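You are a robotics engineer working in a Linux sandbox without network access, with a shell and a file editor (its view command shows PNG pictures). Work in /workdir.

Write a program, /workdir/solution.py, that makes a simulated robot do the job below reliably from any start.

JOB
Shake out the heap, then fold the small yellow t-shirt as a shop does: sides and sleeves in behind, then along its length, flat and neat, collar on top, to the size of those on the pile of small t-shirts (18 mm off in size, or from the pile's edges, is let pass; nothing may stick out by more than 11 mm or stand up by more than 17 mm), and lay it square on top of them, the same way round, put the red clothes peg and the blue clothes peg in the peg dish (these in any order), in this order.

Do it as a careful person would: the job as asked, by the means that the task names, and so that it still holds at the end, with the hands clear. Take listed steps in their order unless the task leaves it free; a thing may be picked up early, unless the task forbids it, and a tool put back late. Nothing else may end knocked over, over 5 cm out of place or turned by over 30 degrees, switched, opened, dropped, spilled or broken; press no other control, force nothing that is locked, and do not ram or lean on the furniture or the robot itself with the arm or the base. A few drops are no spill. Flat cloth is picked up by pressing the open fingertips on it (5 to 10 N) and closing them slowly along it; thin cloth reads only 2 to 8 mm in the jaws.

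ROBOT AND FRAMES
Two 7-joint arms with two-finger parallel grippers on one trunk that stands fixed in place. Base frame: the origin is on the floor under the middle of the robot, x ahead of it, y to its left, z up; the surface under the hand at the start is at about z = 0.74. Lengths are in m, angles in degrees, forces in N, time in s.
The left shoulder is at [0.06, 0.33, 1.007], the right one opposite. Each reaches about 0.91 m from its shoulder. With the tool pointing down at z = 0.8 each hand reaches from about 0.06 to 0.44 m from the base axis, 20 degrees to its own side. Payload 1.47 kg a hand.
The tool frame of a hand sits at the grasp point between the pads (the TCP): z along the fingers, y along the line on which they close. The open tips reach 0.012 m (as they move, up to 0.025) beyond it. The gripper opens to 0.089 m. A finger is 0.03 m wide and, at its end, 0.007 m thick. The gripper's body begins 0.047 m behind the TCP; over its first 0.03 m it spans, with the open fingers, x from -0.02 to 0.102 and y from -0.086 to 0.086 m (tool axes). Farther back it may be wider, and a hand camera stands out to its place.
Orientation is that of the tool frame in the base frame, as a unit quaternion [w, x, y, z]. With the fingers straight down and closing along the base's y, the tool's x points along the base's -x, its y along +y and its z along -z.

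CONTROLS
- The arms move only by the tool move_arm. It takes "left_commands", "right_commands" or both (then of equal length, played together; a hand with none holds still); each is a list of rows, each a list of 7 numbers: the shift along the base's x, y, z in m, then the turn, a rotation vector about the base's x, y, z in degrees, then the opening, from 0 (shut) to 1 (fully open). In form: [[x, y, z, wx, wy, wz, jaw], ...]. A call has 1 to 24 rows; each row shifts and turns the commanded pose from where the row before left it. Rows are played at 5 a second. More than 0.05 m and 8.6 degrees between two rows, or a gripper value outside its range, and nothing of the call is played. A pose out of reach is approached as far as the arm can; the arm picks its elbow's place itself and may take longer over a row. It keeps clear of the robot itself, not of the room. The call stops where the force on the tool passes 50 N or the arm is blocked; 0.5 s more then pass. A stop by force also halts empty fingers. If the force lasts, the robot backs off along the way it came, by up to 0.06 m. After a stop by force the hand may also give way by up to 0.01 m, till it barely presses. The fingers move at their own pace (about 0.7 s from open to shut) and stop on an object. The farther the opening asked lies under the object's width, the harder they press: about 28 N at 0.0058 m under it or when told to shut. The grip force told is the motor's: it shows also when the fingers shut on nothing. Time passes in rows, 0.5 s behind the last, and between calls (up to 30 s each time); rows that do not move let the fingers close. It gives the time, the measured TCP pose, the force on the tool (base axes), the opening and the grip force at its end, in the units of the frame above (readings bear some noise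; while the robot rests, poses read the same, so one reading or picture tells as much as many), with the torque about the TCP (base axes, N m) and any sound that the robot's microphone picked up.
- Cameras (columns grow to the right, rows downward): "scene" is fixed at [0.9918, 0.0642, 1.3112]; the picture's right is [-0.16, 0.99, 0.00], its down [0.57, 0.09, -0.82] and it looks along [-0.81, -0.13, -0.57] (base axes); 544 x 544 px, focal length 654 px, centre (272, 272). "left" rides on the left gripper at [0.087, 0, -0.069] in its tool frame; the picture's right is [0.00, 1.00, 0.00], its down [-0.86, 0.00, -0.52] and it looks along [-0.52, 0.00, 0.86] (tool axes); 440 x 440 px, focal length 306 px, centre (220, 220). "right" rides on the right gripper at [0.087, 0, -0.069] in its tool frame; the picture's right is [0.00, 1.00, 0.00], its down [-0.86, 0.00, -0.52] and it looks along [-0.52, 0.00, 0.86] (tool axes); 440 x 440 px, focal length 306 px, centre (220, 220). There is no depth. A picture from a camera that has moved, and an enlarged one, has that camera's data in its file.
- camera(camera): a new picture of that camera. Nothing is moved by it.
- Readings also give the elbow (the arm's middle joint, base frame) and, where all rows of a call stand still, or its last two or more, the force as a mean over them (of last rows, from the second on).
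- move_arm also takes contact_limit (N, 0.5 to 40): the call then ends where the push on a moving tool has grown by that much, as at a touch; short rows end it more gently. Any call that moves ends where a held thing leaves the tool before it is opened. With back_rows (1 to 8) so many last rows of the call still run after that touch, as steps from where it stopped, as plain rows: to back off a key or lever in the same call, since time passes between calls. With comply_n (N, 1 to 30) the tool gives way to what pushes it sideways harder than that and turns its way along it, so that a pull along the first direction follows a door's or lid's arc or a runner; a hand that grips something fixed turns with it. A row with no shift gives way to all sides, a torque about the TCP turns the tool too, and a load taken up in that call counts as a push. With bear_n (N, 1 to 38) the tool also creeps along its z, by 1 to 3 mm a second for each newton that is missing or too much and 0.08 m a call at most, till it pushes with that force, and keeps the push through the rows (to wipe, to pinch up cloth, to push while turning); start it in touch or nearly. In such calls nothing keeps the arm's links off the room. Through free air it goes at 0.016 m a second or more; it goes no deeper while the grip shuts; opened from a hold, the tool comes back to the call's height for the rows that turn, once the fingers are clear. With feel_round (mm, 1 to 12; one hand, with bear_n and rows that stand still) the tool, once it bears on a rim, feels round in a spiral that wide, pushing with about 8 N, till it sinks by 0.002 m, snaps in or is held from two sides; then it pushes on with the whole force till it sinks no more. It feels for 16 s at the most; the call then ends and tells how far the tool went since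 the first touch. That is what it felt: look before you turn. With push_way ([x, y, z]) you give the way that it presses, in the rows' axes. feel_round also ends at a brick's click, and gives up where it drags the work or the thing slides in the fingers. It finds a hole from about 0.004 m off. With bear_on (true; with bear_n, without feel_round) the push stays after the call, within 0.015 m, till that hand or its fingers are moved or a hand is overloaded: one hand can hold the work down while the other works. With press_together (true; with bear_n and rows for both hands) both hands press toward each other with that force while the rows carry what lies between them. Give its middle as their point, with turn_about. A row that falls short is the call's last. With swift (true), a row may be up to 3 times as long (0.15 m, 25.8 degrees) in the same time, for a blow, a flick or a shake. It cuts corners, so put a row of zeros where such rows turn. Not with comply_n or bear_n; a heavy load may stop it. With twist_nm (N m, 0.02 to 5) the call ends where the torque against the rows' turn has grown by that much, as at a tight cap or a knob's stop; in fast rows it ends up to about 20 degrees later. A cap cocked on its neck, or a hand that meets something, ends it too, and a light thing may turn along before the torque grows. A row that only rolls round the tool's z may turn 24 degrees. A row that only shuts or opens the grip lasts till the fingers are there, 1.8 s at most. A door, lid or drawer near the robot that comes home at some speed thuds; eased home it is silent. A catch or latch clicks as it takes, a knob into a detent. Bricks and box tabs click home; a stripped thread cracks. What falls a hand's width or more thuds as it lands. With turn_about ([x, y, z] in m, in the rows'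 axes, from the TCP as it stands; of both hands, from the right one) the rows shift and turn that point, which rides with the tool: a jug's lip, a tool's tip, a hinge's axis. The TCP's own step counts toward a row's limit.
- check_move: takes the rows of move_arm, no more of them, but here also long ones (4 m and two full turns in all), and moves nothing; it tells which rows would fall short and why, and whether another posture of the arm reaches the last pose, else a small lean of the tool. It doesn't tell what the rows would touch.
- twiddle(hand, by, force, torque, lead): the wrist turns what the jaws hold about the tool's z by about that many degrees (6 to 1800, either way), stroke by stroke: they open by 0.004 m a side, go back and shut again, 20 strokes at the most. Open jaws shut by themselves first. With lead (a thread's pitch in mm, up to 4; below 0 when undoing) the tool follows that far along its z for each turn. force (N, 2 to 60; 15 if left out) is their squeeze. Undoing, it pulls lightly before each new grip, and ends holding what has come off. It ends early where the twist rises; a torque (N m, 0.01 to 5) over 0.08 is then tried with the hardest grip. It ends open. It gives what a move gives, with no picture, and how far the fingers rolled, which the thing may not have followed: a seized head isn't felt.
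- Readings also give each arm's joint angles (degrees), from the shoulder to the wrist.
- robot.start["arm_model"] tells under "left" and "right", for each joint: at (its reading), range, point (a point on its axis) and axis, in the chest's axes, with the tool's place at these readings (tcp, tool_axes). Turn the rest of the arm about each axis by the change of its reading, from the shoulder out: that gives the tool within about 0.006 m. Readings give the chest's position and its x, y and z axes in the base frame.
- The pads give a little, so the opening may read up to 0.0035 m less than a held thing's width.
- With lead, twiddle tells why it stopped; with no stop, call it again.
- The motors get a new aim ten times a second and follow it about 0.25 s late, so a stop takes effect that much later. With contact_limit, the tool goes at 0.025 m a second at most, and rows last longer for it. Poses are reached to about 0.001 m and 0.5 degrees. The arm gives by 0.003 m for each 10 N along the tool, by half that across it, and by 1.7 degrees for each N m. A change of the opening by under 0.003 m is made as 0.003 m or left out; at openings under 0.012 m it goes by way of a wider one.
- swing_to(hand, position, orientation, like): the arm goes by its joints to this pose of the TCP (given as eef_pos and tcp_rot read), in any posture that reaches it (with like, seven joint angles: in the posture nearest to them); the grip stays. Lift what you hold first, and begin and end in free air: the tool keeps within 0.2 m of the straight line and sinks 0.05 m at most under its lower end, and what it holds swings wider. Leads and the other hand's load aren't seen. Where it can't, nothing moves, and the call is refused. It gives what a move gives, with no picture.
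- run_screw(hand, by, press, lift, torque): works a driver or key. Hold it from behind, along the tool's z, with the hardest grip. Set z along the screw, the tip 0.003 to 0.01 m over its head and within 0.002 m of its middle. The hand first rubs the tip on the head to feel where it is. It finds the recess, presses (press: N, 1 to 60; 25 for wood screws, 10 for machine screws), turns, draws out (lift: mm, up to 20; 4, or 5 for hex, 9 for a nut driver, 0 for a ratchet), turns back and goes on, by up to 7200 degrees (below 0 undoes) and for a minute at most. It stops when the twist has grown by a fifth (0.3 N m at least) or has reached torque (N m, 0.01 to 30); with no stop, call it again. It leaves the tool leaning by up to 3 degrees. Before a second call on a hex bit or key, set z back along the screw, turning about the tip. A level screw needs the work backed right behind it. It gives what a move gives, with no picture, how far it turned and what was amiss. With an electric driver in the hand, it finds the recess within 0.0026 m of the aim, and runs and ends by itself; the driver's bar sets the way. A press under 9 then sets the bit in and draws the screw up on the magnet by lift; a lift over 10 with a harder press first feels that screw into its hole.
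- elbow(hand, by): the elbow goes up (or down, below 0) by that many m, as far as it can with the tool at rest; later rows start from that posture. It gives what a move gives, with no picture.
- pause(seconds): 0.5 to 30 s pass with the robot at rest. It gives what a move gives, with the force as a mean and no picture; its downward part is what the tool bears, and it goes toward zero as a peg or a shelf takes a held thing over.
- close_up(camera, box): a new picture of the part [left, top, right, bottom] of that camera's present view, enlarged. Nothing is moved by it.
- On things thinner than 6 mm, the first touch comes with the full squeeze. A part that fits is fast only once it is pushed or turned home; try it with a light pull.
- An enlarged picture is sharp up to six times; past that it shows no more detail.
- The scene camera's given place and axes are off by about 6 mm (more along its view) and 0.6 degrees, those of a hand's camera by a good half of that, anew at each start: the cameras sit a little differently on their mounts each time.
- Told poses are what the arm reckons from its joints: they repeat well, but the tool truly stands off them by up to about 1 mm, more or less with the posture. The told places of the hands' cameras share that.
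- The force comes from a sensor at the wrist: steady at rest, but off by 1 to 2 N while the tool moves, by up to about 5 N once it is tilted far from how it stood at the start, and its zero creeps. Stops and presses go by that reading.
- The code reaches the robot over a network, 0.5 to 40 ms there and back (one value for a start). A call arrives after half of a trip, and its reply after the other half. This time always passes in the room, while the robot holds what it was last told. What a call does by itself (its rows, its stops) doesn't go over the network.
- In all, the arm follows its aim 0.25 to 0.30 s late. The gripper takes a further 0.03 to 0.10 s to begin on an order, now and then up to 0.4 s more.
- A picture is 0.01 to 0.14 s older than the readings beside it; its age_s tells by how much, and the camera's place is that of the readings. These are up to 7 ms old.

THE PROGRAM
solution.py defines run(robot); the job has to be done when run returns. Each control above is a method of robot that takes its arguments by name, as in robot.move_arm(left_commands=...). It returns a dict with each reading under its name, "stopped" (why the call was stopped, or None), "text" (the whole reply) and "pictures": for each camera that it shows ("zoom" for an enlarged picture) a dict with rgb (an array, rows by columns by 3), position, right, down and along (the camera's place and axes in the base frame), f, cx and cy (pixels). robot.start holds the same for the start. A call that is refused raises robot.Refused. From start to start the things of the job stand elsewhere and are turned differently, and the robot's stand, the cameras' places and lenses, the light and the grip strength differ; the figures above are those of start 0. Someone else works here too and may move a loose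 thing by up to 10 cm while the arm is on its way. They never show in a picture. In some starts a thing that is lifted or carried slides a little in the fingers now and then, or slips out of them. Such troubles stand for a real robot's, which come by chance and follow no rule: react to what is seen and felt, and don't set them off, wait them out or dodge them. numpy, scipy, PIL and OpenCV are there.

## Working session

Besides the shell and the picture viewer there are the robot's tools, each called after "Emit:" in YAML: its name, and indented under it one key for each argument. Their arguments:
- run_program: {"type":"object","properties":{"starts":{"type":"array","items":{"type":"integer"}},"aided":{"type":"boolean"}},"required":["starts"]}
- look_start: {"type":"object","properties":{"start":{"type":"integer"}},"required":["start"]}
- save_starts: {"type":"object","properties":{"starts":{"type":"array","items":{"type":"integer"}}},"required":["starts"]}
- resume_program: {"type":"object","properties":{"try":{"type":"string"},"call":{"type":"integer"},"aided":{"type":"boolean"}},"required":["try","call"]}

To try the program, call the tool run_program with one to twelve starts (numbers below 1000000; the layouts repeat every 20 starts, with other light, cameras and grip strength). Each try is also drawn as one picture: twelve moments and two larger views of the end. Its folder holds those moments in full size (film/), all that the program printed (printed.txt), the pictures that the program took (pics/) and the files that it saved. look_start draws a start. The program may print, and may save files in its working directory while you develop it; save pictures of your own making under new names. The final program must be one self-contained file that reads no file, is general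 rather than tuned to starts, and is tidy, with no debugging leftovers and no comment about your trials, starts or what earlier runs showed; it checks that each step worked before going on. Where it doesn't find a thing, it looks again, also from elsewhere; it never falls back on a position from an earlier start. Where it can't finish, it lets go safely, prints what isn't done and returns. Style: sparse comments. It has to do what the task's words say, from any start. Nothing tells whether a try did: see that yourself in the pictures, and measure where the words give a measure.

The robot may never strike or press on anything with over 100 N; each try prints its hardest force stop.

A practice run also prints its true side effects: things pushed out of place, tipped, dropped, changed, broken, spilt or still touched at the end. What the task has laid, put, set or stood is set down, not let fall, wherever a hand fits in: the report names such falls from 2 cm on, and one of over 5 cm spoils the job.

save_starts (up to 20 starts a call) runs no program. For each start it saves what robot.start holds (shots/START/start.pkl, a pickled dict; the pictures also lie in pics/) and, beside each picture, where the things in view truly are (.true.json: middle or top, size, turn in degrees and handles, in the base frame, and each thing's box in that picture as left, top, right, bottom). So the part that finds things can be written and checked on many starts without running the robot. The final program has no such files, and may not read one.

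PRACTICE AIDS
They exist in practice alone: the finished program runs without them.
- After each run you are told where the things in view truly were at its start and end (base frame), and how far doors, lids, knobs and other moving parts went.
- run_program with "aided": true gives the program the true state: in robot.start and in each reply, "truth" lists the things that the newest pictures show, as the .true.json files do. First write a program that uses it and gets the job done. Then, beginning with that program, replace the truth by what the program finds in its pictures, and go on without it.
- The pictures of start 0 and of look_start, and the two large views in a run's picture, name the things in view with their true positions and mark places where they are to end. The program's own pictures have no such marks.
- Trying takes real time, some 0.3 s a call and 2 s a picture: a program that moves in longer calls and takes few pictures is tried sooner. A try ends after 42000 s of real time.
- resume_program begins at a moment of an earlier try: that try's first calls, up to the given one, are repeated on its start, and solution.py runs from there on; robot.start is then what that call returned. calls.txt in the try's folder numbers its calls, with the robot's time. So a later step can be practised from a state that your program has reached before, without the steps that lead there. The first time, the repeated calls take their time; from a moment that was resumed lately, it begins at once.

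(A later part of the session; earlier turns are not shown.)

View /workdir/w/starts0.png

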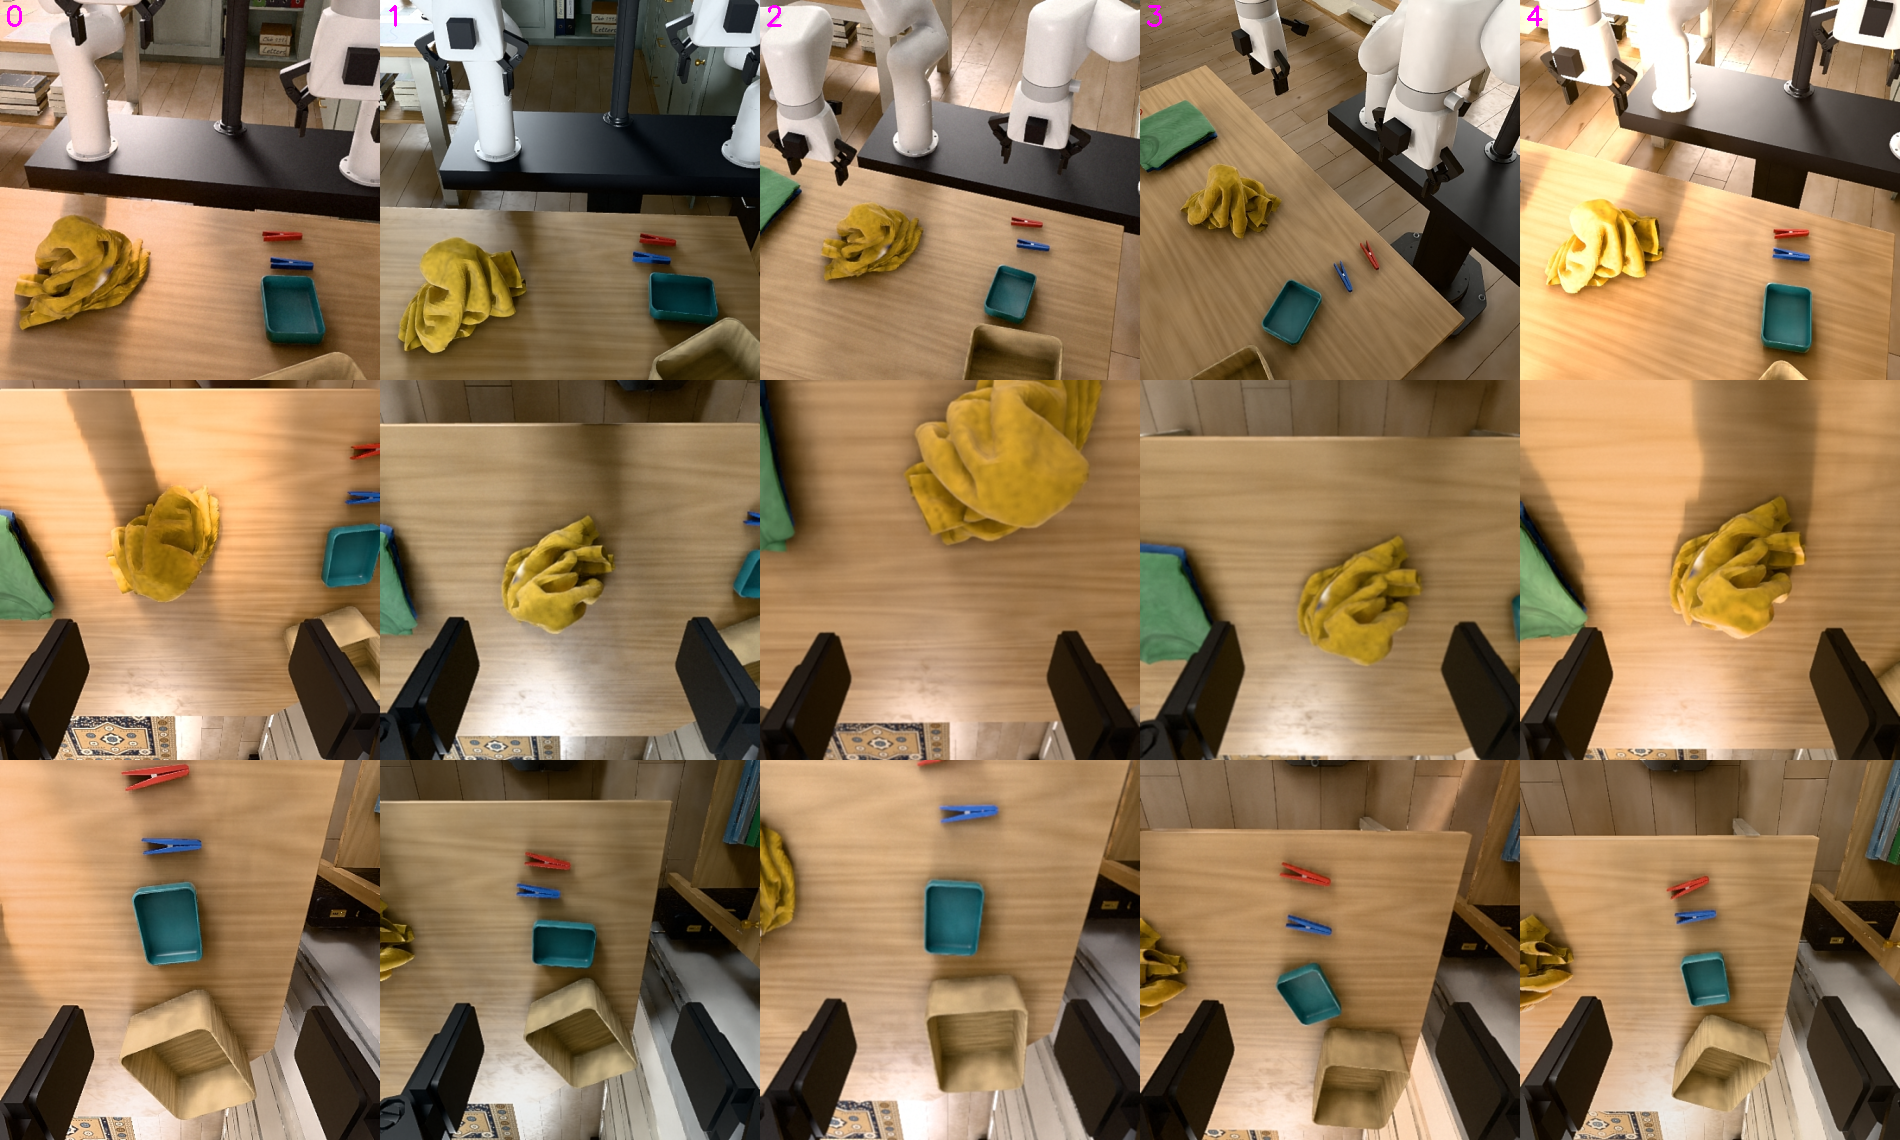

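View /workdir/w/starts1.png

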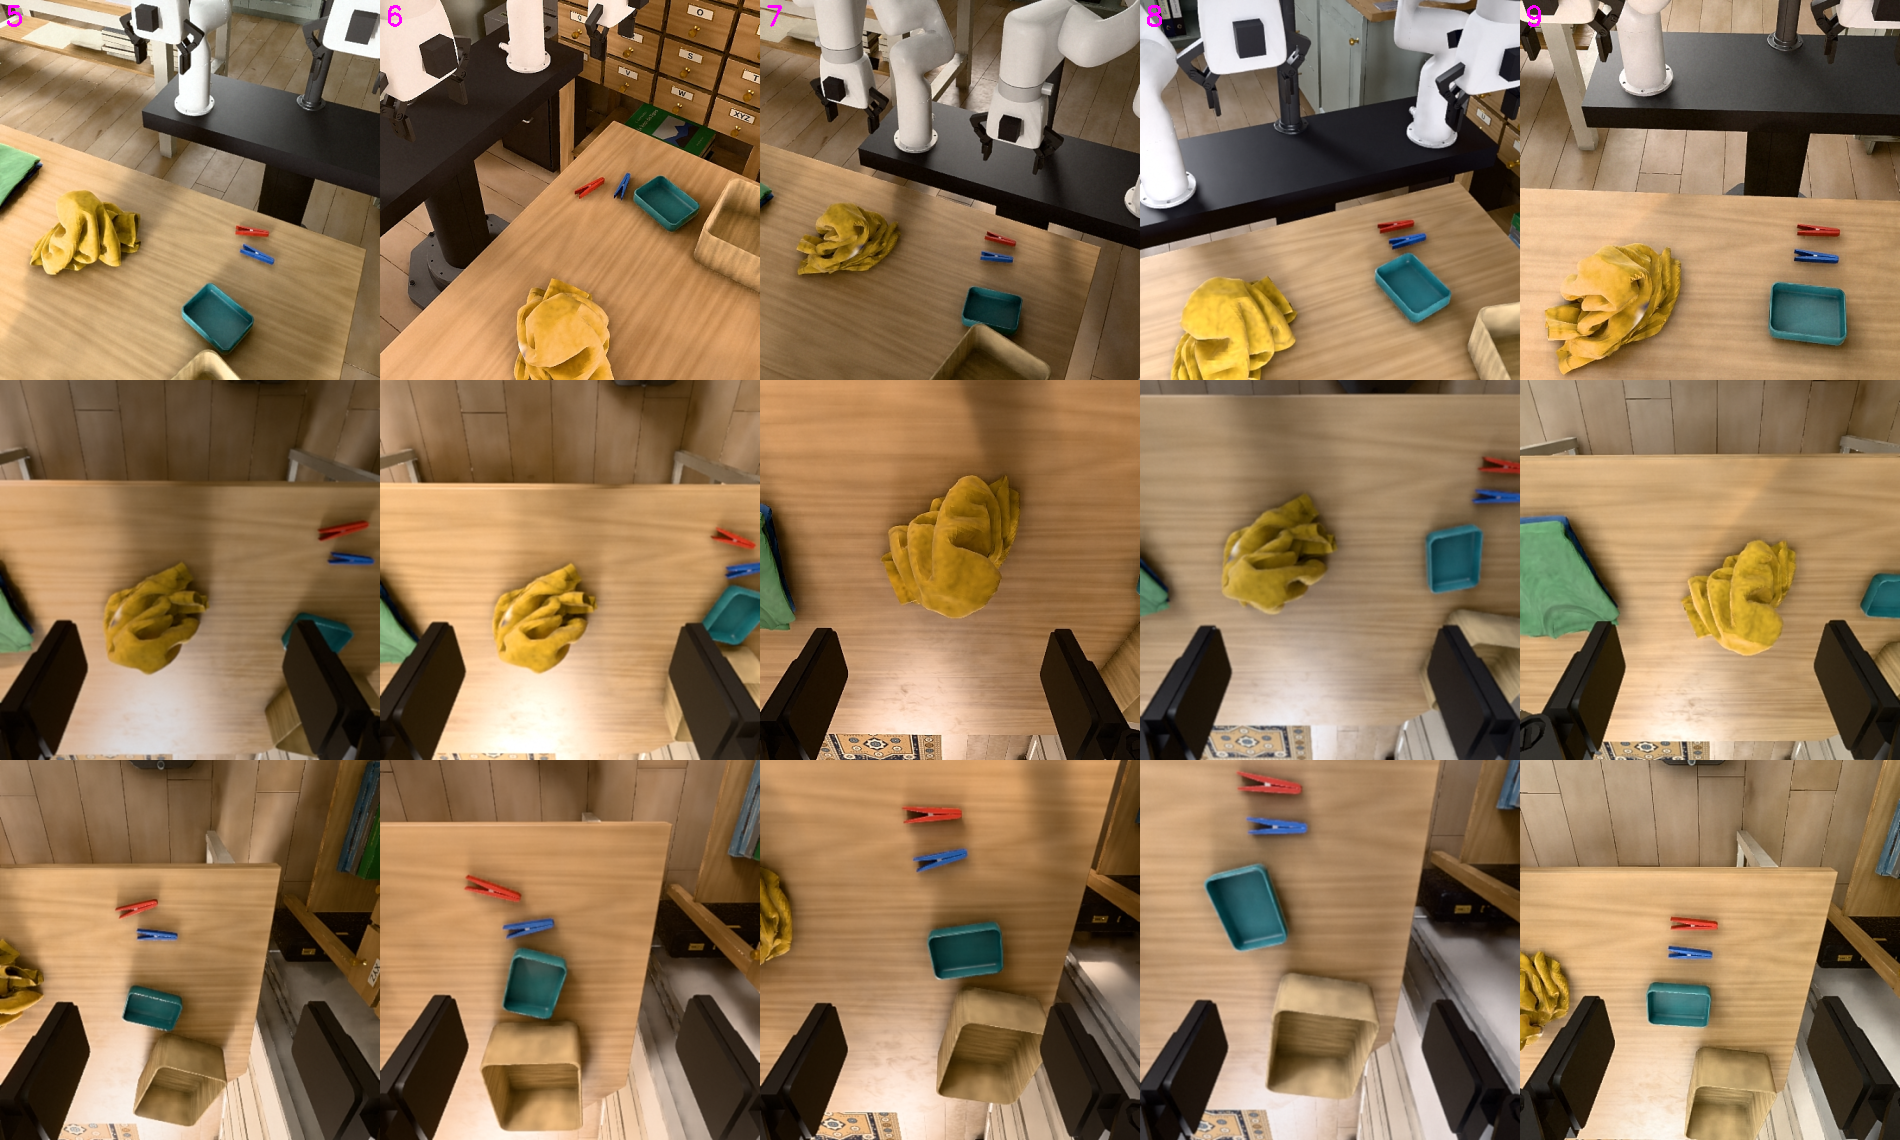

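View /workdir/w/starts2.png

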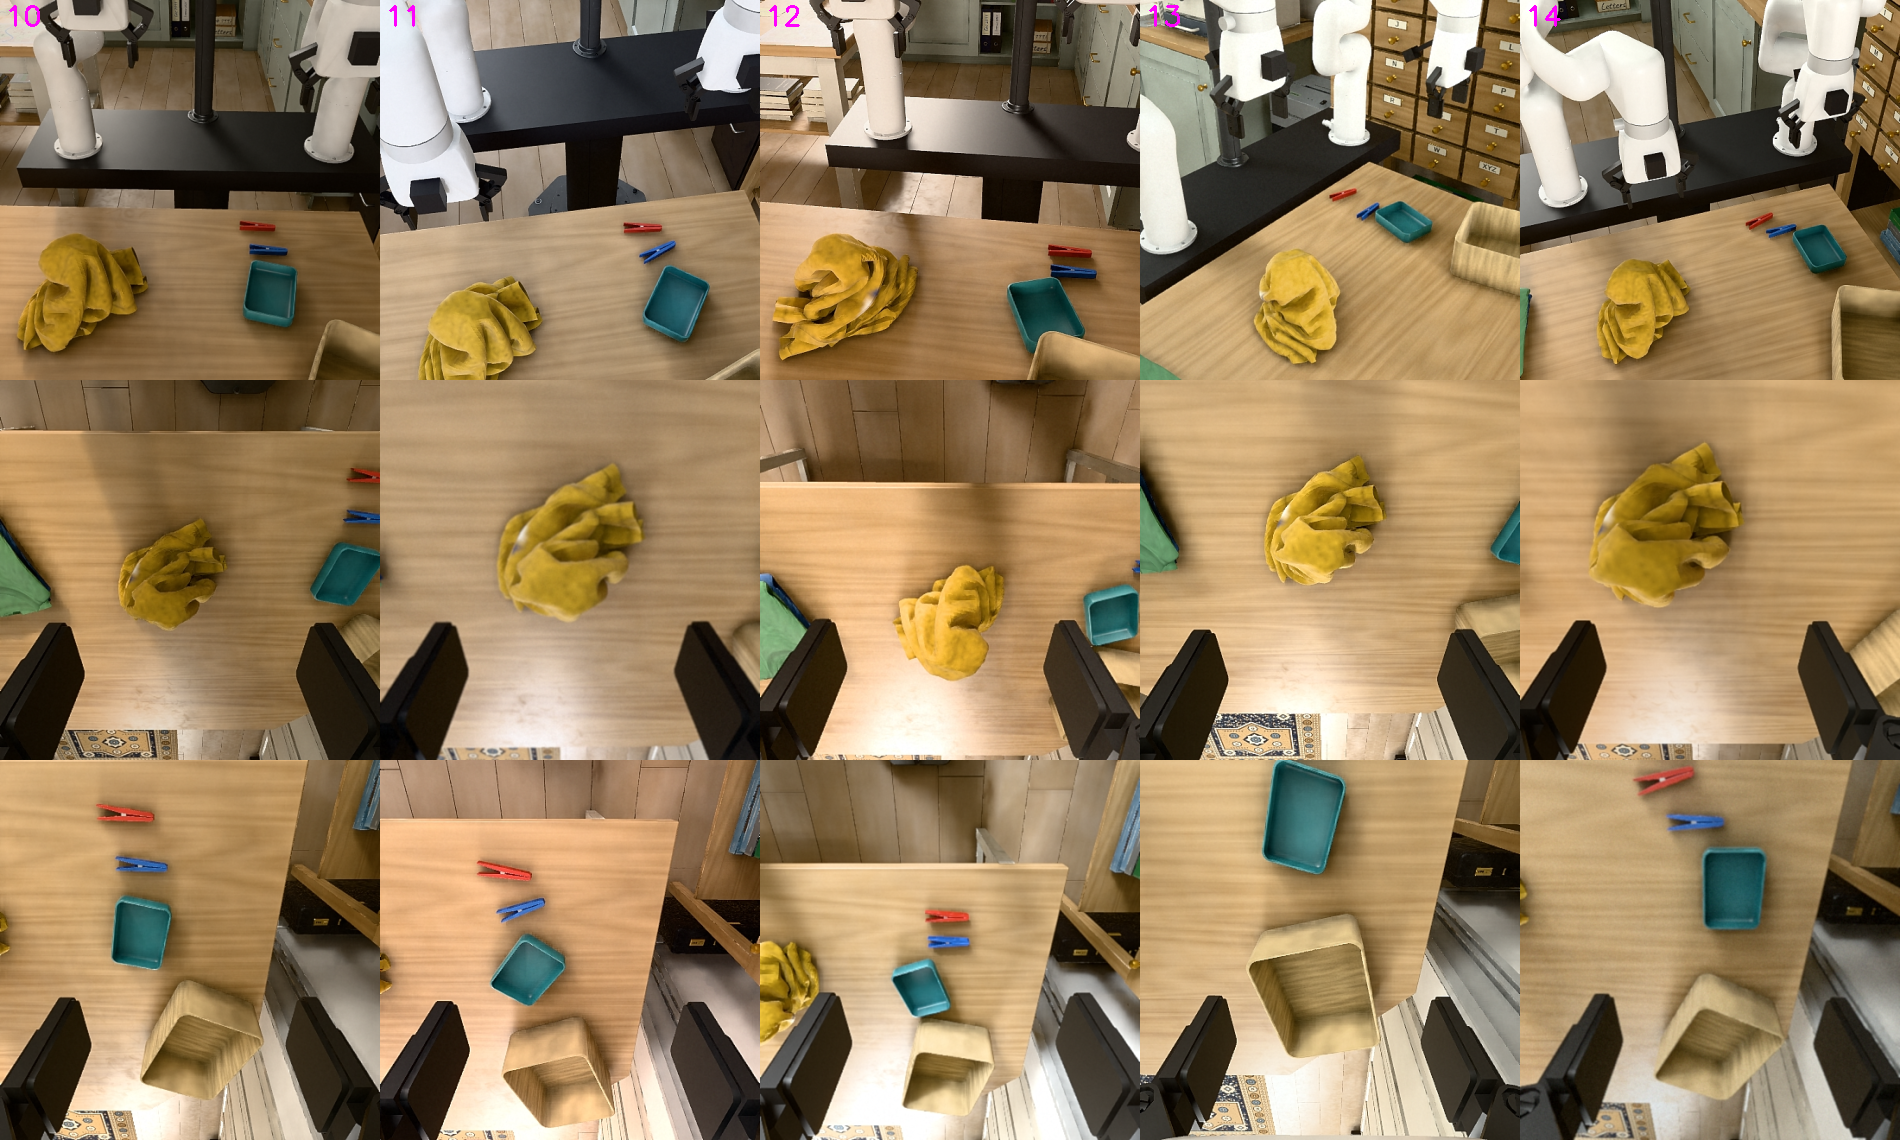

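View /workdir/w/starts3.png

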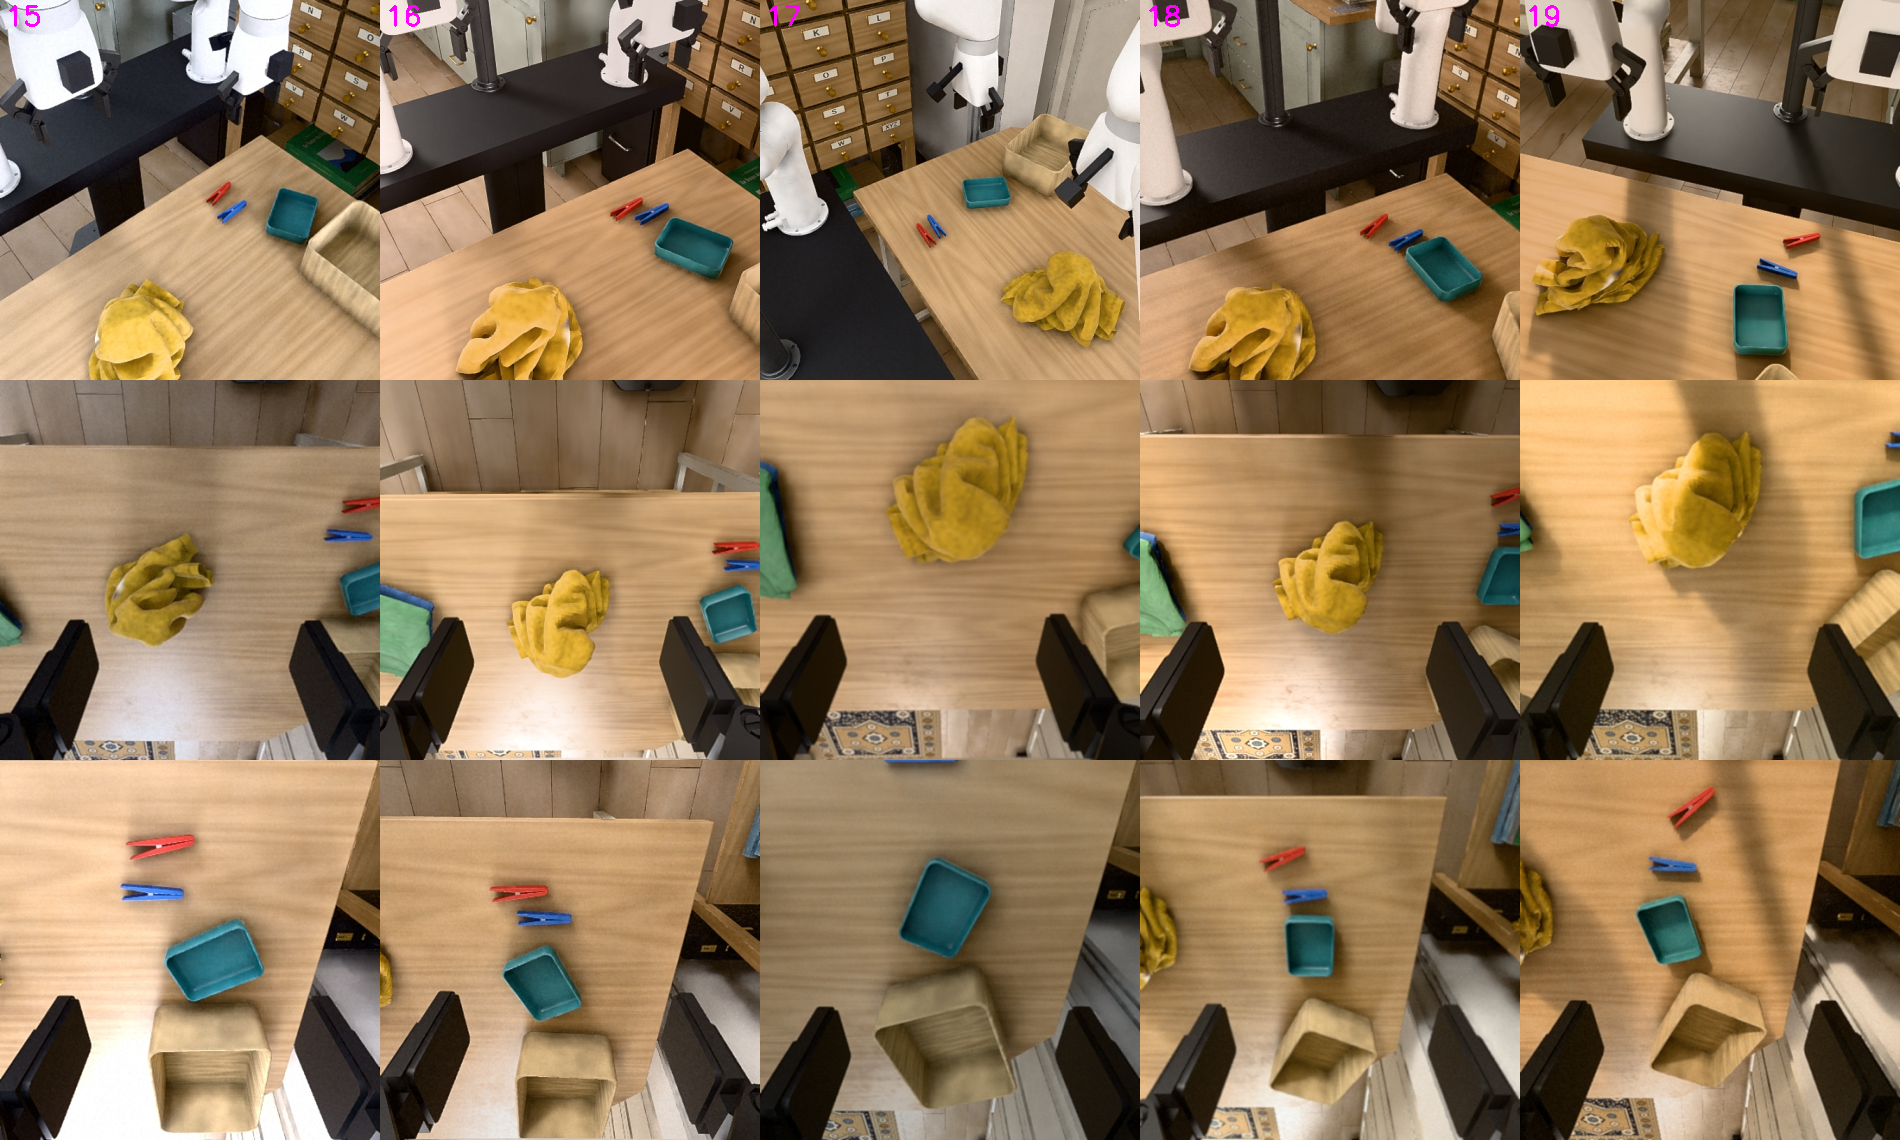

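```bash
cd /workdir; python3 -c "
import json,pickle
for i in range(20):
    seen={}
    for c in ('scene','right','left'):
        for t in json.load(open(f'shots/{i}/pics/000_{c}.true.json'))['things']:
            if 'top' in t and t['name']=='peg dish': continue
            seen[t['name']]=t
    s=pickle.load(open(f'shots/{i}/start.pkl','rb'))
    print(i,'L',s['left_eef_pos'],'R',s['right_eef_pos'],'scene',s['pictures']['scene']['position'],s['pictures']['scene']['f'],s['pictures']['left']['f'])
    for n,t in seen.items():
        if 'yellow t' in n: print('   ',n,t['centre'],t['top_z'],t['lies_open'])
        else: print('   ',n,{k:v for k,v in t.items() if k not in ('name','box','tilt','foot_top_z')}.values())
"
```

```text
0 L [0.429, 0.173, 1.0324] R [0.3613, -0.1511, 1.1161] scene [0.9918 0.0642 1.3112] 654.0 305.9
    small yellow t-shirt [0.487, -0.196, 0.776] 0.872 0.17
    red clothes peg dict_values([[0.326, 0.133, 0.745], [0.074, 0.018, 0.011], -81.0])
    blue clothes peg dict_values([[0.399, 0.149, 0.745], [0.074, 0.018, 0.011], -88.0])
    peg dish dict_values([[0.506, 0.143, 0.754], [0.085, 0.115, 0.028], -83.0])
    small linen hamper dict_values([[0.757, 0.176, 0.785], [0.165, 0.215, 0.09], -62.0])
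1 L [0.3798, 0.0953, 1.1125] R [0.3702, -0.277, 1.0804] scene [ 1.0014 -0.1107  1.3968] 611.7 305.9
    small yellow t-shirt [0.543, -0.314, 0.776] 0.872 0.17
    red clothes peg dict_values([[0.386, 0.056, 0.745], [0.074, 0.018, 0.011], -100.0])
    blue clothes peg dict_values([[0.436, 0.038, 0.745], [0.074, 0.018, 0.011], -97.0])
    peg dish dict_values([[0.534, 0.08, 0.754], [0.085, 0.115, 0.028], 175.0])
2 L [0.3903, 0.0294, 1.0602] R [0.4832, -0.3553, 1.0074] scene [1.0877 0.1018 1.6903] 747.3 305.9
    small yellow t-shirt [0.437, -0.296, 0.776] 0.872 0.17
    red clothes peg dict_values([[0.264, 0.023, 0.745], [0.074, 0.018, 0.011], -83.0])
    blue clothes peg dict_values([[0.327, 0.051, 0.745], [0.074, 0.018, 0.011], -86.0])
    peg dish dict_values([[0.474, 0.031, 0.754], [0.085, 0.115, 0.028], -93.0])
    small folded green t-shirt dict_values([[0.421, -0.639, 0.771], [0.215, 0.244, 0.021], -100.0])
    small folded blue t-shirt dict_values([[0.418, -0.654, 0.75], [0.215, 0.244, 0.021], -102.0])
    small linen hamper dict_values([[0.7, 0.077, 0.785], [0.165, 0.215, 0.09], -84.0])
3 L [0.3882, 0.0512, 1.0647] R [0.4062, -0.3465, 1.0333] scene [0.721  0.2965 1.5165] 530.0 305.9
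    small yellow t-shirt [0.593, -0.314, 0.776] 0.872 0.17
    red clothes peg dict_values([[0.408, 0.014, 0.745], [0.074, 0.018, 0.011], -105.0])
    blue clothes peg dict_values([[0.489, 0.016, 0.745], [0.074, 0.018, 0.011], -105.0])
    peg dish dict_values([[0.625, 0.014, 0.754], [0.085, 0.115, 0.028], -65.0])
4 L [0.3723, 0.1215, 1.1167] R [0.471, -0.2946, 1.0269] scene [0.9776 0.0873 1.4754] 607.7 305.9
    small yellow t-shirt [0.593, -0.264, 0.776] 0.872 0.17
    red clothes peg dict_values([[0.426, 0.084, 0.745], [0.074, 0.018, 0.011], -69.0])
    blue clothes peg dict_values([[0.481, 0.094, 0.745], [0.074, 0.018, 0.011], -82.0])
    small folded green t-shirt dict_values([[0.606, -0.613, 0.771], [0.215, 0.244, 0.021], -79.0])
    peg dish dict_values([[0.619, 0.113, 0.754], [0.085, 0.115, 0.028], -81.0])
    small folded blue t-shirt dict_values([[0.608, -0.614, 0.75], [0.215, 0.244, 0.021], -81.0])
5 L [0.3803, 0.0962, 1.1083] R [0.3926, -0.2447, 1.0669] scene [1.0176 0.1244 1.4444] 561.7 305.9
    small yellow t-shirt [0.643, -0.314, 0.776] 0.872 0.17
    red clothes peg dict_values([[0.467, 0.004, 0.745], [0.074, 0.018, 0.011], -74.0])
    blue clothes peg dict_values([[0.521, 0.035, 0.745], [0.074, 0.018, 0.011], -94.0])
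6 L [0.4465, 0.1206, 1.0277] R [0.3853, -0.2556, 1.0775] scene [ 0.8181 -0.5574  1.4616] 650.7 305.9
    small yellow t-shirt [0.643, -0.314, 0.776] 0.872 0.17
    red clothes peg dict_values([[0.481, 0.015, 0.745], [0.074, 0.018, 0.011], -107.0])
    blue clothes peg dict_values([[0.537, 0.058, 0.745], [0.074, 0.018, 0.011], -78.0])
    peg dish dict_values([[0.636, 0.06, 0.754], [0.085, 0.115, 0.028], -107.0])
7 L [0.39, 0.0393, 1.0518] R [0.3955, -0.3011, 1.0442] scene [1.1165 0.2105 1.6673] 747.3 305.9
    small yellow t-shirt [0.487, -0.296, 0.776] 0.872 0.17
    red clothes peg dict_values([[0.327, 0.02, 0.745], [0.074, 0.018, 0.011], -88.0])
    blue clothes peg dict_values([[0.382, 0.03, 0.745], [0.074, 0.018, 0.011], -77.0])
    peg dish dict_values([[0.526, 0.069, 0.754], [0.085, 0.115, 0.028], -171.0])
    small linen hamper dict_values([[0.726, 0.117, 0.785], [0.165, 0.215, 0.09], -103.0])
8 L [0.4331, 0.1628, 1.0413] R [0.3558, -0.1641, 1.0904] scene [ 0.9162 -0.2454  1.3894] 665.7 305.9
    small yellow t-shirt [0.493, -0.264, 0.776] 0.872 0.17
    red clothes peg dict_values([[0.339, 0.095, 0.745], [0.074, 0.018, 0.011], -96.0])
    blue clothes peg dict_values([[0.384, 0.1, 0.745], [0.074, 0.018, 0.011], -92.0])
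    peg dish dict_values([[0.492, 0.05, 0.754], [0.085, 0.115, 0.028], -77.0])
    small linen hamper dict_values([[0.729, 0.145, 0.785], [0.165, 0.215, 0.09], -100.0])
9 L [0.3867, 0.0605, 1.0526] R [0.431, -0.347, 1.0792] scene [ 0.9929 -0.1237  1.4737] 709.5 305.9
    small yellow t-shirt [0.637, -0.296, 0.776] 0.872 0.17
    red clothes peg dict_values([[0.481, 0.034, 0.745], [0.074, 0.018, 0.011], -93.0])
    blue clothes peg dict_values([[0.536, 0.026, 0.745], [0.074, 0.018, 0.011], -95.0])
    peg dish dict_values([[0.643, 0.001, 0.754], [0.085, 0.115, 0.028], -5.0])
10 L [0.419, 0.1967, 1.0683] R [0.3523, -0.1707, 1.1063] scene [ 0.9994 -0.0223  1.3738] 613.2 305.9
    small yellow t-shirt [0.543, -0.214, 0.776] 0.872 0.17
    red clothes peg dict_values([[0.36, 0.113, 0.745], [0.074, 0.018, 0.011], -95.0])
    blue clothes peg dict_values([[0.426, 0.128, 0.745], [0.074, 0.018, 0.011], -95.0])
    peg dish dict_values([[0.534, 0.117, 0.754], [0.085, 0.115, 0.028], -103.0])
11 L [0.4515, 0.1039, 1.0497] R [0.5583, -0.3047, 1.0147] scene [ 0.9328 -0.1906  1.551 ] 687.7 305.9
    small yellow t-shirt [0.643, -0.314, 0.776] 0.872 0.17
    red clothes peg dict_values([[0.464, 0.012, 0.745], [0.074, 0.018, 0.011], -99.0])
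    blue clothes peg dict_values([[0.519, 0.031, 0.745], [0.074, 0.018, 0.011], -71.0])
    peg dish dict_values([[0.628, 0.033, 0.754], [0.085, 0.115, 0.028], -127.0])
12 L [0.3757, 0.11, 1.092] R [0.3906, -0.2493, 1.0661] scene [ 1.1247 -0.0133  1.3224] 672.7 305.9
    small yellow t-shirt [0.637, -0.246, 0.776] 0.872 0.17
    red clothes peg dict_values([[0.48, 0.102, 0.745], [0.074, 0.018, 0.011], -91.0])
    blue clothes peg dict_values([[0.53, 0.105, 0.745], [0.074, 0.018, 0.011], -90.0])
    peg dish dict_values([[0.632, 0.053, 0.754], [0.085, 0.115, 0.028], -71.0])
13 L [0.5021, 0.0782, 1.051] R [0.3575, -0.2933, 1.106] scene [ 0.9557 -0.8177  1.4707] 747.3 305.9
    small yellow t-shirt [0.443, -0.314, 0.776] 0.872 0.17
    red clothes peg dict_values([[0.258, 0.057, 0.745], [0.074, 0.018, 0.011], -111.0])
    blue clothes peg dict_values([[0.352, 0.038, 0.745], [0.074, 0.018, 0.011], -92.0])
    peg dish dict_values([[0.445, 0.044, 0.754], [0.085, 0.115, 0.028], -105.0])
    small linen hamper dict_values([[0.696, 0.065, 0.785], [0.165, 0.215, 0.09], -77.0])
14 L [0.426, 0.181, 1.0563] R [0.4376, -0.1508, 1.0073] scene [ 1.148  -0.2589  1.6531] 747.3 305.9
    small yellow t-shirt [0.493, -0.214, 0.776] 0.872 0.17
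    red clothes peg dict_values([[0.326, 0.117, 0.745], [0.074, 0.018, 0.011], -76.0])
    blue clothes peg dict_values([[0.373, 0.154, 0.745], [0.074, 0.018, 0.011], -88.0])
    peg dish dict_values([[0.461, 0.207, 0.754], [0.085, 0.115, 0.028], 91.0])
    small linen hamper dict_values([[0.745, 0.188, 0.785], [0.165, 0.215, 0.09], -117.0])
15 L [0.4587, 0.0615, 0.9872] R [0.3928, -0.2449, 1.0754] scene [ 0.8616 -0.4416  1.4836] 636.1 305.9
    small yellow t-shirt [0.593, -0.314, 0.776] 0.872 0.17
    red clothes peg dict_values([[0.427, 0.028, 0.745], [0.074, 0.018, 0.011], -80.0])
    blue clothes peg dict_values([[0.481, 0.015, 0.745], [0.074, 0.018, 0.011], -92.0])
    peg dish dict_values([[0.575, 0.093, 0.754], [0.085, 0.115, 0.028], -153.0])
    small linen hamper dict_values([[0.766, 0.088, 0.785], [0.165, 0.215, 0.09], -89.0])
16 L [0.457, 0.0733, 1.0075] R [0.371, -0.2771, 1.0815] scene [ 0.9932 -0.4401  1.3781] 695.2 305.9
    small yellow t-shirt [0.637, -0.296, 0.776] 0.872 0.17
    red clothes peg dict_values([[0.485, 0.01, 0.745], [0.074, 0.018, 0.011], -85.0])
    blue clothes peg dict_values([[0.522, 0.041, 0.745], [0.074, 0.018, 0.011], -90.0])
    peg dish dict_values([[0.631, 0.036, 0.754], [0.085, 0.115, 0.028], -64.0])
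17 L [0.4375, 0.1506, 1.0123] R [0.4097, -0.216, 1.0702] scene [-8.000e-04 -4.369e-01  1.516e+00] 586.7 305.9
    small yellow t-shirt [0.437, -0.196, 0.776] 0.872 0.17
    red clothes peg dict_values([[0.286, 0.111, 0.745], [0.074, 0.018, 0.011], -90.0])
    blue clothes peg dict_values([[0.32, 0.121, 0.745], [0.074, 0.018, 0.011], -93.0])
    peg dish dict_values([[0.486, 0.14, 0.754], [0.085, 0.115, 0.028], -115.0])
    small linen hamper dict_values([[0.701, 0.149, 0.785], [0.165, 0.215, 0.09], -71.0])
18 L [0.3835, 0.0797, 1.0999] R [0.3523, -0.2998, 1.1088] scene [ 0.9383 -0.3884  1.3542] 682.7 305.9
    small yellow t-shirt [0.537, -0.296, 0.776] 0.872 0.17
    red clothes peg dict_values([[0.382, 0.005, 0.745], [0.074, 0.018, 0.011], -69.0])
    blue clothes peg dict_values([[0.442, 0.036, 0.745], [0.074, 0.018, 0.011], -85.0])
    peg dish dict_values([[0.537, 0.042, 0.754], [0.085, 0.115, 0.028], -91.0])
19 L [0.3738, 0.1165, 1.1026] R [0.4432, -0.2243, 1.0879] scene [0.8769 0.066  1.4354] 633.9 305.9
    small yellow t-shirt [0.487, -0.246, 0.776] 0.872 0.17
    red clothes peg dict_values([[0.308, 0.094, 0.745], [0.074, 0.018, 0.011], -56.0])
    blue clothes peg dict_values([[0.39, 0.061, 0.745], [0.074, 0.018, 0.011], -95.0])
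    peg dish dict_values([[0.501, 0.051, 0.754], [0.085, 0.115, 0.028], -75.0])
```

```bash
cd /workdir; cat > solution.py <<'EOF'
import numpy as np, time, pickle
from scipy.spatial.transform import Rotation as Rot

def run(robot):
    st = robot.start
    print(st.keys())
    print(st.get('truth'))
    cur = {h: np.array(st[h+'_eef_pos']) for h in ('left','right')}
    def go(h, p):
        d = np.array(p) - cur[h]
        n = int(np.ceil(np.linalg.norm(d)/0.045))
        t=time.time()
        r = robot.move_arm(**{h+'_commands': [list(d/n)+[0,0,0,1]]*n})
        cur[h] = np.array(r[h+'_eef_pos'])
        print(h, p, n, 'real', time.time()-t, r['text'], list(r['pictures']))
        return r
    for p in ([0.50,-0.3,1.25],[0.55,-0.63,1.2],[0.55,-0.63,0.95]):
        go('right', p)
        t=time.time()
        r = robot.camera(camera='right')
        print('cam', time.time()-t, r['text'], r.get('truth'))
    r = robot.check_move(left_commands=[[0.1,-0.3,-0.3,0,0,0,1],[0,-0.1,0,0,0,0,1],[0,-0.1,0,0,0,0,1],[0,-0.1,0,0,0,0,1],[0,-0.1,0,0,0,0,1],[0,-0.1,0,0,0,0,1]])
    print(r)
EOF
```

```text
(no output)
```

Emit:
run_program:
  starts: [0]
  aided: true

```text
start 0: the program ran to its end; ended at 7 s after 7 calls; force stops 0; side effects: none; picture: runs/002_start0/film.png
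truly, at the start (base frame, m): small yellow t-shirt middle [0.487, -0.196, 0.776], its own corners (two of the hem, then the upper outer ends) [[0.404, -0.187, 0.742], [0.495, -0.17, 0.742], [0.505, -0.297, 0.741], [0.43, -0.122, 0.741]], the middle of its top edge [0.583, -0.26, 0.742], 17% lying open; red clothes peg middle [0.326, 0.133, 0.745], turned -81.0 degrees; peg dish top [0.506, 0.143, 0.744], turned -83.0 degrees; blue clothes peg middle [0.399, 0.149, 0.745], turned -88.0 degrees; peg dish middle [0.506, 0.143, 0.754], turned -83.0 degrees; small linen hamper middle [0.757, 0.176, 0.785], turned -62.0 degrees
truly, at the end (base frame, m): small yellow t-shirt middle [0.487, -0.196, 0.776], its own corners (two of the hem, then the upper outer ends) [[0.404, -0.187, 0.742], [0.495, -0.17, 0.742], [0.505, -0.297, 0.741], [0.43, -0.122, 0.741]], the middle of its top edge [0.583, -0.26, 0.742], 17% lying open; red clothes peg middle [0.326, 0.133, 0.745], turned -81.0 degrees; peg dish top [0.506, 0.143, 0.744], turned -83.0 degrees; blue clothes peg middle [0.399, 0.149, 0.745], turned -88.0 degrees; small folded green t-shirt middle [0.536, -0.534, 0.771], turned -86.0 degrees; small folded blue t-shirt middle [0.537, -0.54, 0.75], turned -89.0 degrees; red patch lead middle [0.606, -0.749, 0.743]; red patch plug middle [0.719, -0.733, 0.747], turned -90.0 degrees; white patch lead middle [0.606, -0.81, 0.743]; red patch plug middle [0.719, -0.767, 0.747], turned -90.0 degrees; peg dish middle [0.506, 0.143, 0.754], turned -83.0 degrees; white patch plug middle [0.719, -0.794, 0.747], turned -90.0 degrees; white patch plug middle [0.719, -0.828, 0.747], turned -90.0 degrees; small linen hamper middle [0.757, 0.176, 0.785], turned -62.0 degrees
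hand would fall short': 'row 2, 3, 4, 5, 6 (row 2: the arm is stretched; short by 0.005 m and 0.0 degrees; no clear posture reaches the last pose from here)', 'truth': [{'name': 'small yellow t-shirt', 'centre': [0.487, -0.196, 0.776], 'corners': [[0.601, -0.257, 0.742], [0.463, -0.101, 0.747], [0.379, -0.127, 0.75], [0.506, -0.309, 0.749]], 'top_z': 0.872, 'own_corners': [[0.404, -0.187, 0.742], [0.495, -0.17, 0.742], [0.505, -0.297, 0.741], [0.43, -0.122, 0.741]], 'lies_open': 0.17, 'neck': [0.583, -0.26, 0.742]}, {'name': 'red clothes peg', 'centre': [0.326, 0.133, 0.745], 'size': [0.074, 0.018, 0.011], 'yaw': -81.0, 'tilt': 0, 'foot_top_z': [0.74, 0.751]}, {'name': 'peg dish', 'top': [0.506, 0.143, 0.744], 'size': [0.074, 0.104], 'yaw': -83.0}, {'name': 'blue clothes peg', 'centre': [0.399, 0.149, 0.745], 'size': [0.074, 0.018, 0.011], 'yaw': -88.0, 'tilt': 0, 'foot_top_z': [0.74, 0.751]}, {'name': 'small folded green t-shirt', 'centre': [0.536, -0.534, 0.771], 'size': [0.215, 0.244, 0.021], 'yaw': -86.0, 'tilt': 0, 'foot_top_z': [0.761, 0.781]}, {'name': 'small folded blue t-shirt', 'centre': [0.537, -0.54, 0.75], 'size': [0.215, 0.244, 0.021], 'yaw': -89.0, 'tilt': 0, 'foot_top_z': [0.738, 0.762]}, {'name': 'red patch lead', 'centre': [0.606, -0.749, 0.743], 'corners': [[0.685, -0.767, 0.747], [0.685, -0.733, 0.747], [0.541, -0.732, 0.742], [0.539, -0.762, 0.742]], 'top_z': 0.747}, {'name': 'red patch plug', 'centre': [0.719, -0.733, 0.747], 'size': [0.014, 0.014, 0.072], 'yaw': -90.0, 'tilt': 90, 'foot_top_z': [0.74, 0.754]}, {'name': 'white patch lead', 'centre': [0.606, -0.81, 0.743], 'corners': [[0.685, -0.794, 0.747], [0.538, -0.798, 0.742], [0.538, -0.823, 0.742], [0.685, -0.828, 0.747]], 'top_z': 0.747}, {'name': 'red patch plug', 'centre': [0.719, -0.767, 0.747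], 'size': [0.014, 0.014, 0.072], 'yaw': -90.0, 'tilt': 90, 'foot_top_z': [0.74, 0.754]}, {'name': 'peg dish', 'centre': [0.506, 0.143, 0.754], 'size': [0.085, 0.115, 0.028], 'yaw': -83.0, 'tilt': 0, 'foot_top_z': [0.74, 0.768]}, {'name': 'white patch plug', 'centre': [0.719, -0.794, 0.747], 'size': [0.014, 0.014, 0.072], 'yaw': -90.0, 'tilt': 90, 'foot_top_z': [0.74, 0.754]}, {'name': 'white patch plug', 'centre': [0.719, -0.828, 0.747], 'size': [0.014, 0.014, 0.072], 'yaw': -90.0, 'tilt': 90, 'foot_top_z': [0.74, 0.754]}, {'name': 'small linen hamper', 'centre': [0.757, 0.176, 0.785], 'size': [0.165, 0.215, 0.09], 'yaw': -62.0, 'tilt': 0, 'foot_top_z': [0.74, 0.83]}], 'pictures': {}}
```

```bash
cd /workdir; ls -R runs/002_start0; cat runs/002_start0/calls.txt; grep -v truth runs/002_start0/printed.txt | cut -c1-300 | head -120
```

```text
runs/002_start0:
calls.txt
film
film.png
pics
printed.txt
solution.py

runs/002_start0/film:
00_0s.png
01_0s.png
02_0s.png
03_7s.png
04_7s.png
05_7s.png
06_7s.png
07_7s.png
08_7s.png
09_7s.png
10_7s.png
11_7s.png

runs/002_start0/pics:
000_left.json
000_left.png
000_right.json
000_right.png
000_scene.json
000_scene.png
002_right.json
002_right.png
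004_right.json
004_right.png
007_right.json
007_right.png
1 2.8 s move_arm
2 2.9 s camera
3 4.9 s move_arm
4 4.9 s camera
5 6.9 s move_arm
6 6.9 s camera
7 6.9 s check_move
[{'name': 'small yellow t-shirt', 'centre': [0.487, -0.196, 0.776], 'corners': [[0.601, -0.257, 0.742], [0.463, -0.101, 0.747], [0.379, -0.127, 0.75], [0.506, -0.309, 0.749]], 'top_z': 0.872, 'own_corners': [[0.404, -0.187, 0.742], [0.495, -0.17, 0.742], [0.505, -0.297, 0.741], [0.43, -0.122, 0.741]
right [0.5, -0.3, 1.25] 6 real 7.998244762420654 time_s: 2.8
left_eef_pos: [0.429, 0.173, 1.0324]
left_tcp_rot: [0.0, 0.0, 1.0, 0.0]
left_force: [0.3, 0.0, 0.2]
left_ft_torque: [-0.01, 0.05, 0.0]
left_width: 0.0888
left_gripper_force: 0.2
left_joint angles: [39.4, -15.6, -14.4, 121.7, -4.0, 73.4, -153.4]
left_elbow: [0.0451, 0.359, 1.3031]
right_eef_pos: [0.4995, -0.3009, 1.25]
right_tcp_rot: [-0.002, 0.0, 1.0, 0.002]
right_force: [-0.1, 0.1, 0.3]
right_ft_torque: [-0.02, -0.02, -0.01]
right_width: 0.0888
right_gripper_force: 0.0
right_joint angles: [132.4, -42.4, -63.7, 57.5, -52.2, 130.4, -143.9]
right_elbow: [0.2159, -0.4321, 1.239]
right joints allow a turn about the tool's z of: [340.0, -30.0]
chest position: [0.0001, 0.0, 1.007]
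chest axes: [[1.0, -0.0001, 0.0], [0.0001, 1.0, 0.0], [0.0, 0.0, 1.0]] []
cam 1.5283875465393066 taken [{'name': 'small yellow t-shirt', 'centre': [0.487, -0.196, 0.776], 'corners': [[0.601, -0.257, 0.742], [0.463, -0.101, 0.747], [0.379, -0.127, 0.75], [0.506, -0.309, 0.749]], 'top_z': 0.872, 'own_corners': [[0.404, -0.187, 0.742], [0.495, -0.17, 0.742], [0.505, -0.297, 
right [0.55, -0.63, 1.2] 8 real 7.393665790557861 time_s: 4.9
left_eef_pos: [0.4291, 0.173, 1.0323]
left_tcp_rot: [0.0, 0.0, 1.0, 0.0]
left_force: [0.3, -0.2, -0.2]
left_ft_torque: [0.03, 0.05, 0.0]
left_width: 0.0888
left_gripper_force: 0.1
left_joint angles: [39.4, -15.6, -14.4, 121.7, -4.0, 73.4, -153.4]
left_elbow: [0.0451, 0.359, 1.3031]
right_eef_pos: [0.5354, -0.5326, 1.2139]
right_tcp_rot: [0.001, -0.001, 1.0, 0.001]
right_force: [0.0, -0.1, -0.1]
right_ft_torque: [0.02, -0.01, -0.01]
right_width: 0.0888
right_gripper_force: 0.1
right_joint angles: [129.4, -56.0, -50.7, 42.6, -90.5, 140.0, -175.7]
right_elbow: [0.2338, -0.478, 1.1991]
right hand out of reach, approached as far as the arm can: row 6 (row 6: joint 7 at its end (1 is at the shoulder); short by 0.015 m and 0.0 degrees)
right joints allow a turn about the tool's z of: [350.0, 0.0]
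chest position: [0.0002, 0.0, 1.007]
chest axes: [[1.0, 0.0, -0.0001], [0.0, 1.0, 0.0], [0.0001, 0.0, 1.0]] []
cam 1.1358487606048584 taken [{'name': 'small yellow t-shirt', 'centre': [0.487, -0.196, 0.776], 'corners': [[0.601, -0.257, 0.742], [0.463, -0.101, 0.747], [0.379, -0.127, 0.75], [0.506, -0.309, 0.749]], 'top_z': 0.872, 'own_corners': [[0.404, -0.187, 0.742], [0.495, -0.17, 0.742], [0.505, -0.297, 
right [0.55, -0.63, 0.95] 7 real 7.528110980987549 time_s: 6.9
left_eef_pos: [0.4289, 0.1732, 1.0324]
left_tcp_rot: [0.0, 0.0, 1.0, 0.0]
left_force: [0.0, 0.0, -0.1]
left_ft_torque: [-0.01, 0.0, 0.01]
left_width: 0.0888
left_gripper_force: 0.0
left_joint angles: [39.4, -15.6, -14.4, 121.7, -4.0, 73.4, -153.4]
left_elbow: [0.0451, 0.359, 1.3031]
right_eef_pos: [0.5495, -0.629, 0.9499]
right_tcp_rot: [0.0, -0.001, 1.0, 0.0]
right_force: [-0.1, 0.0, 0.5]
right_ft_torque: [0.0, -0.01, -0.01]
right_width: 0.0888
right_gripper_force: 0.1
right_joint angles: [104.8, -94.5, -55.5, 86.9, -97.5, 124.0, -172.1]
right_elbow: [0.1771, -0.6039, 1.0138]
right joints allow a turn about the tool's z of: [360.0, 0.0]
chest position: [-0.0, 0.0002, 1.007]
chest axes: [[1.0, 0.0, 0.0001], [0.0, 1.0, -0.0002], [-0.0001, 0.0002, 1.0]] []
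cam 1.5239179134368896 taken [{'name': 'small yellow t-shirt', 'centre': [0.487, -0.196, 0.776], 'corners': [[0.601, -0.257, 0.742], [0.463, -0.101, 0.747], [0.379, -0.127, 0.75], [0.506, -0.309, 0.749]], 'top_z': 0.872, 'own_corners': [[0.404, -0.187, 0.742], [0.495, -0.17, 0.742], [0.505, -0.297, 
```

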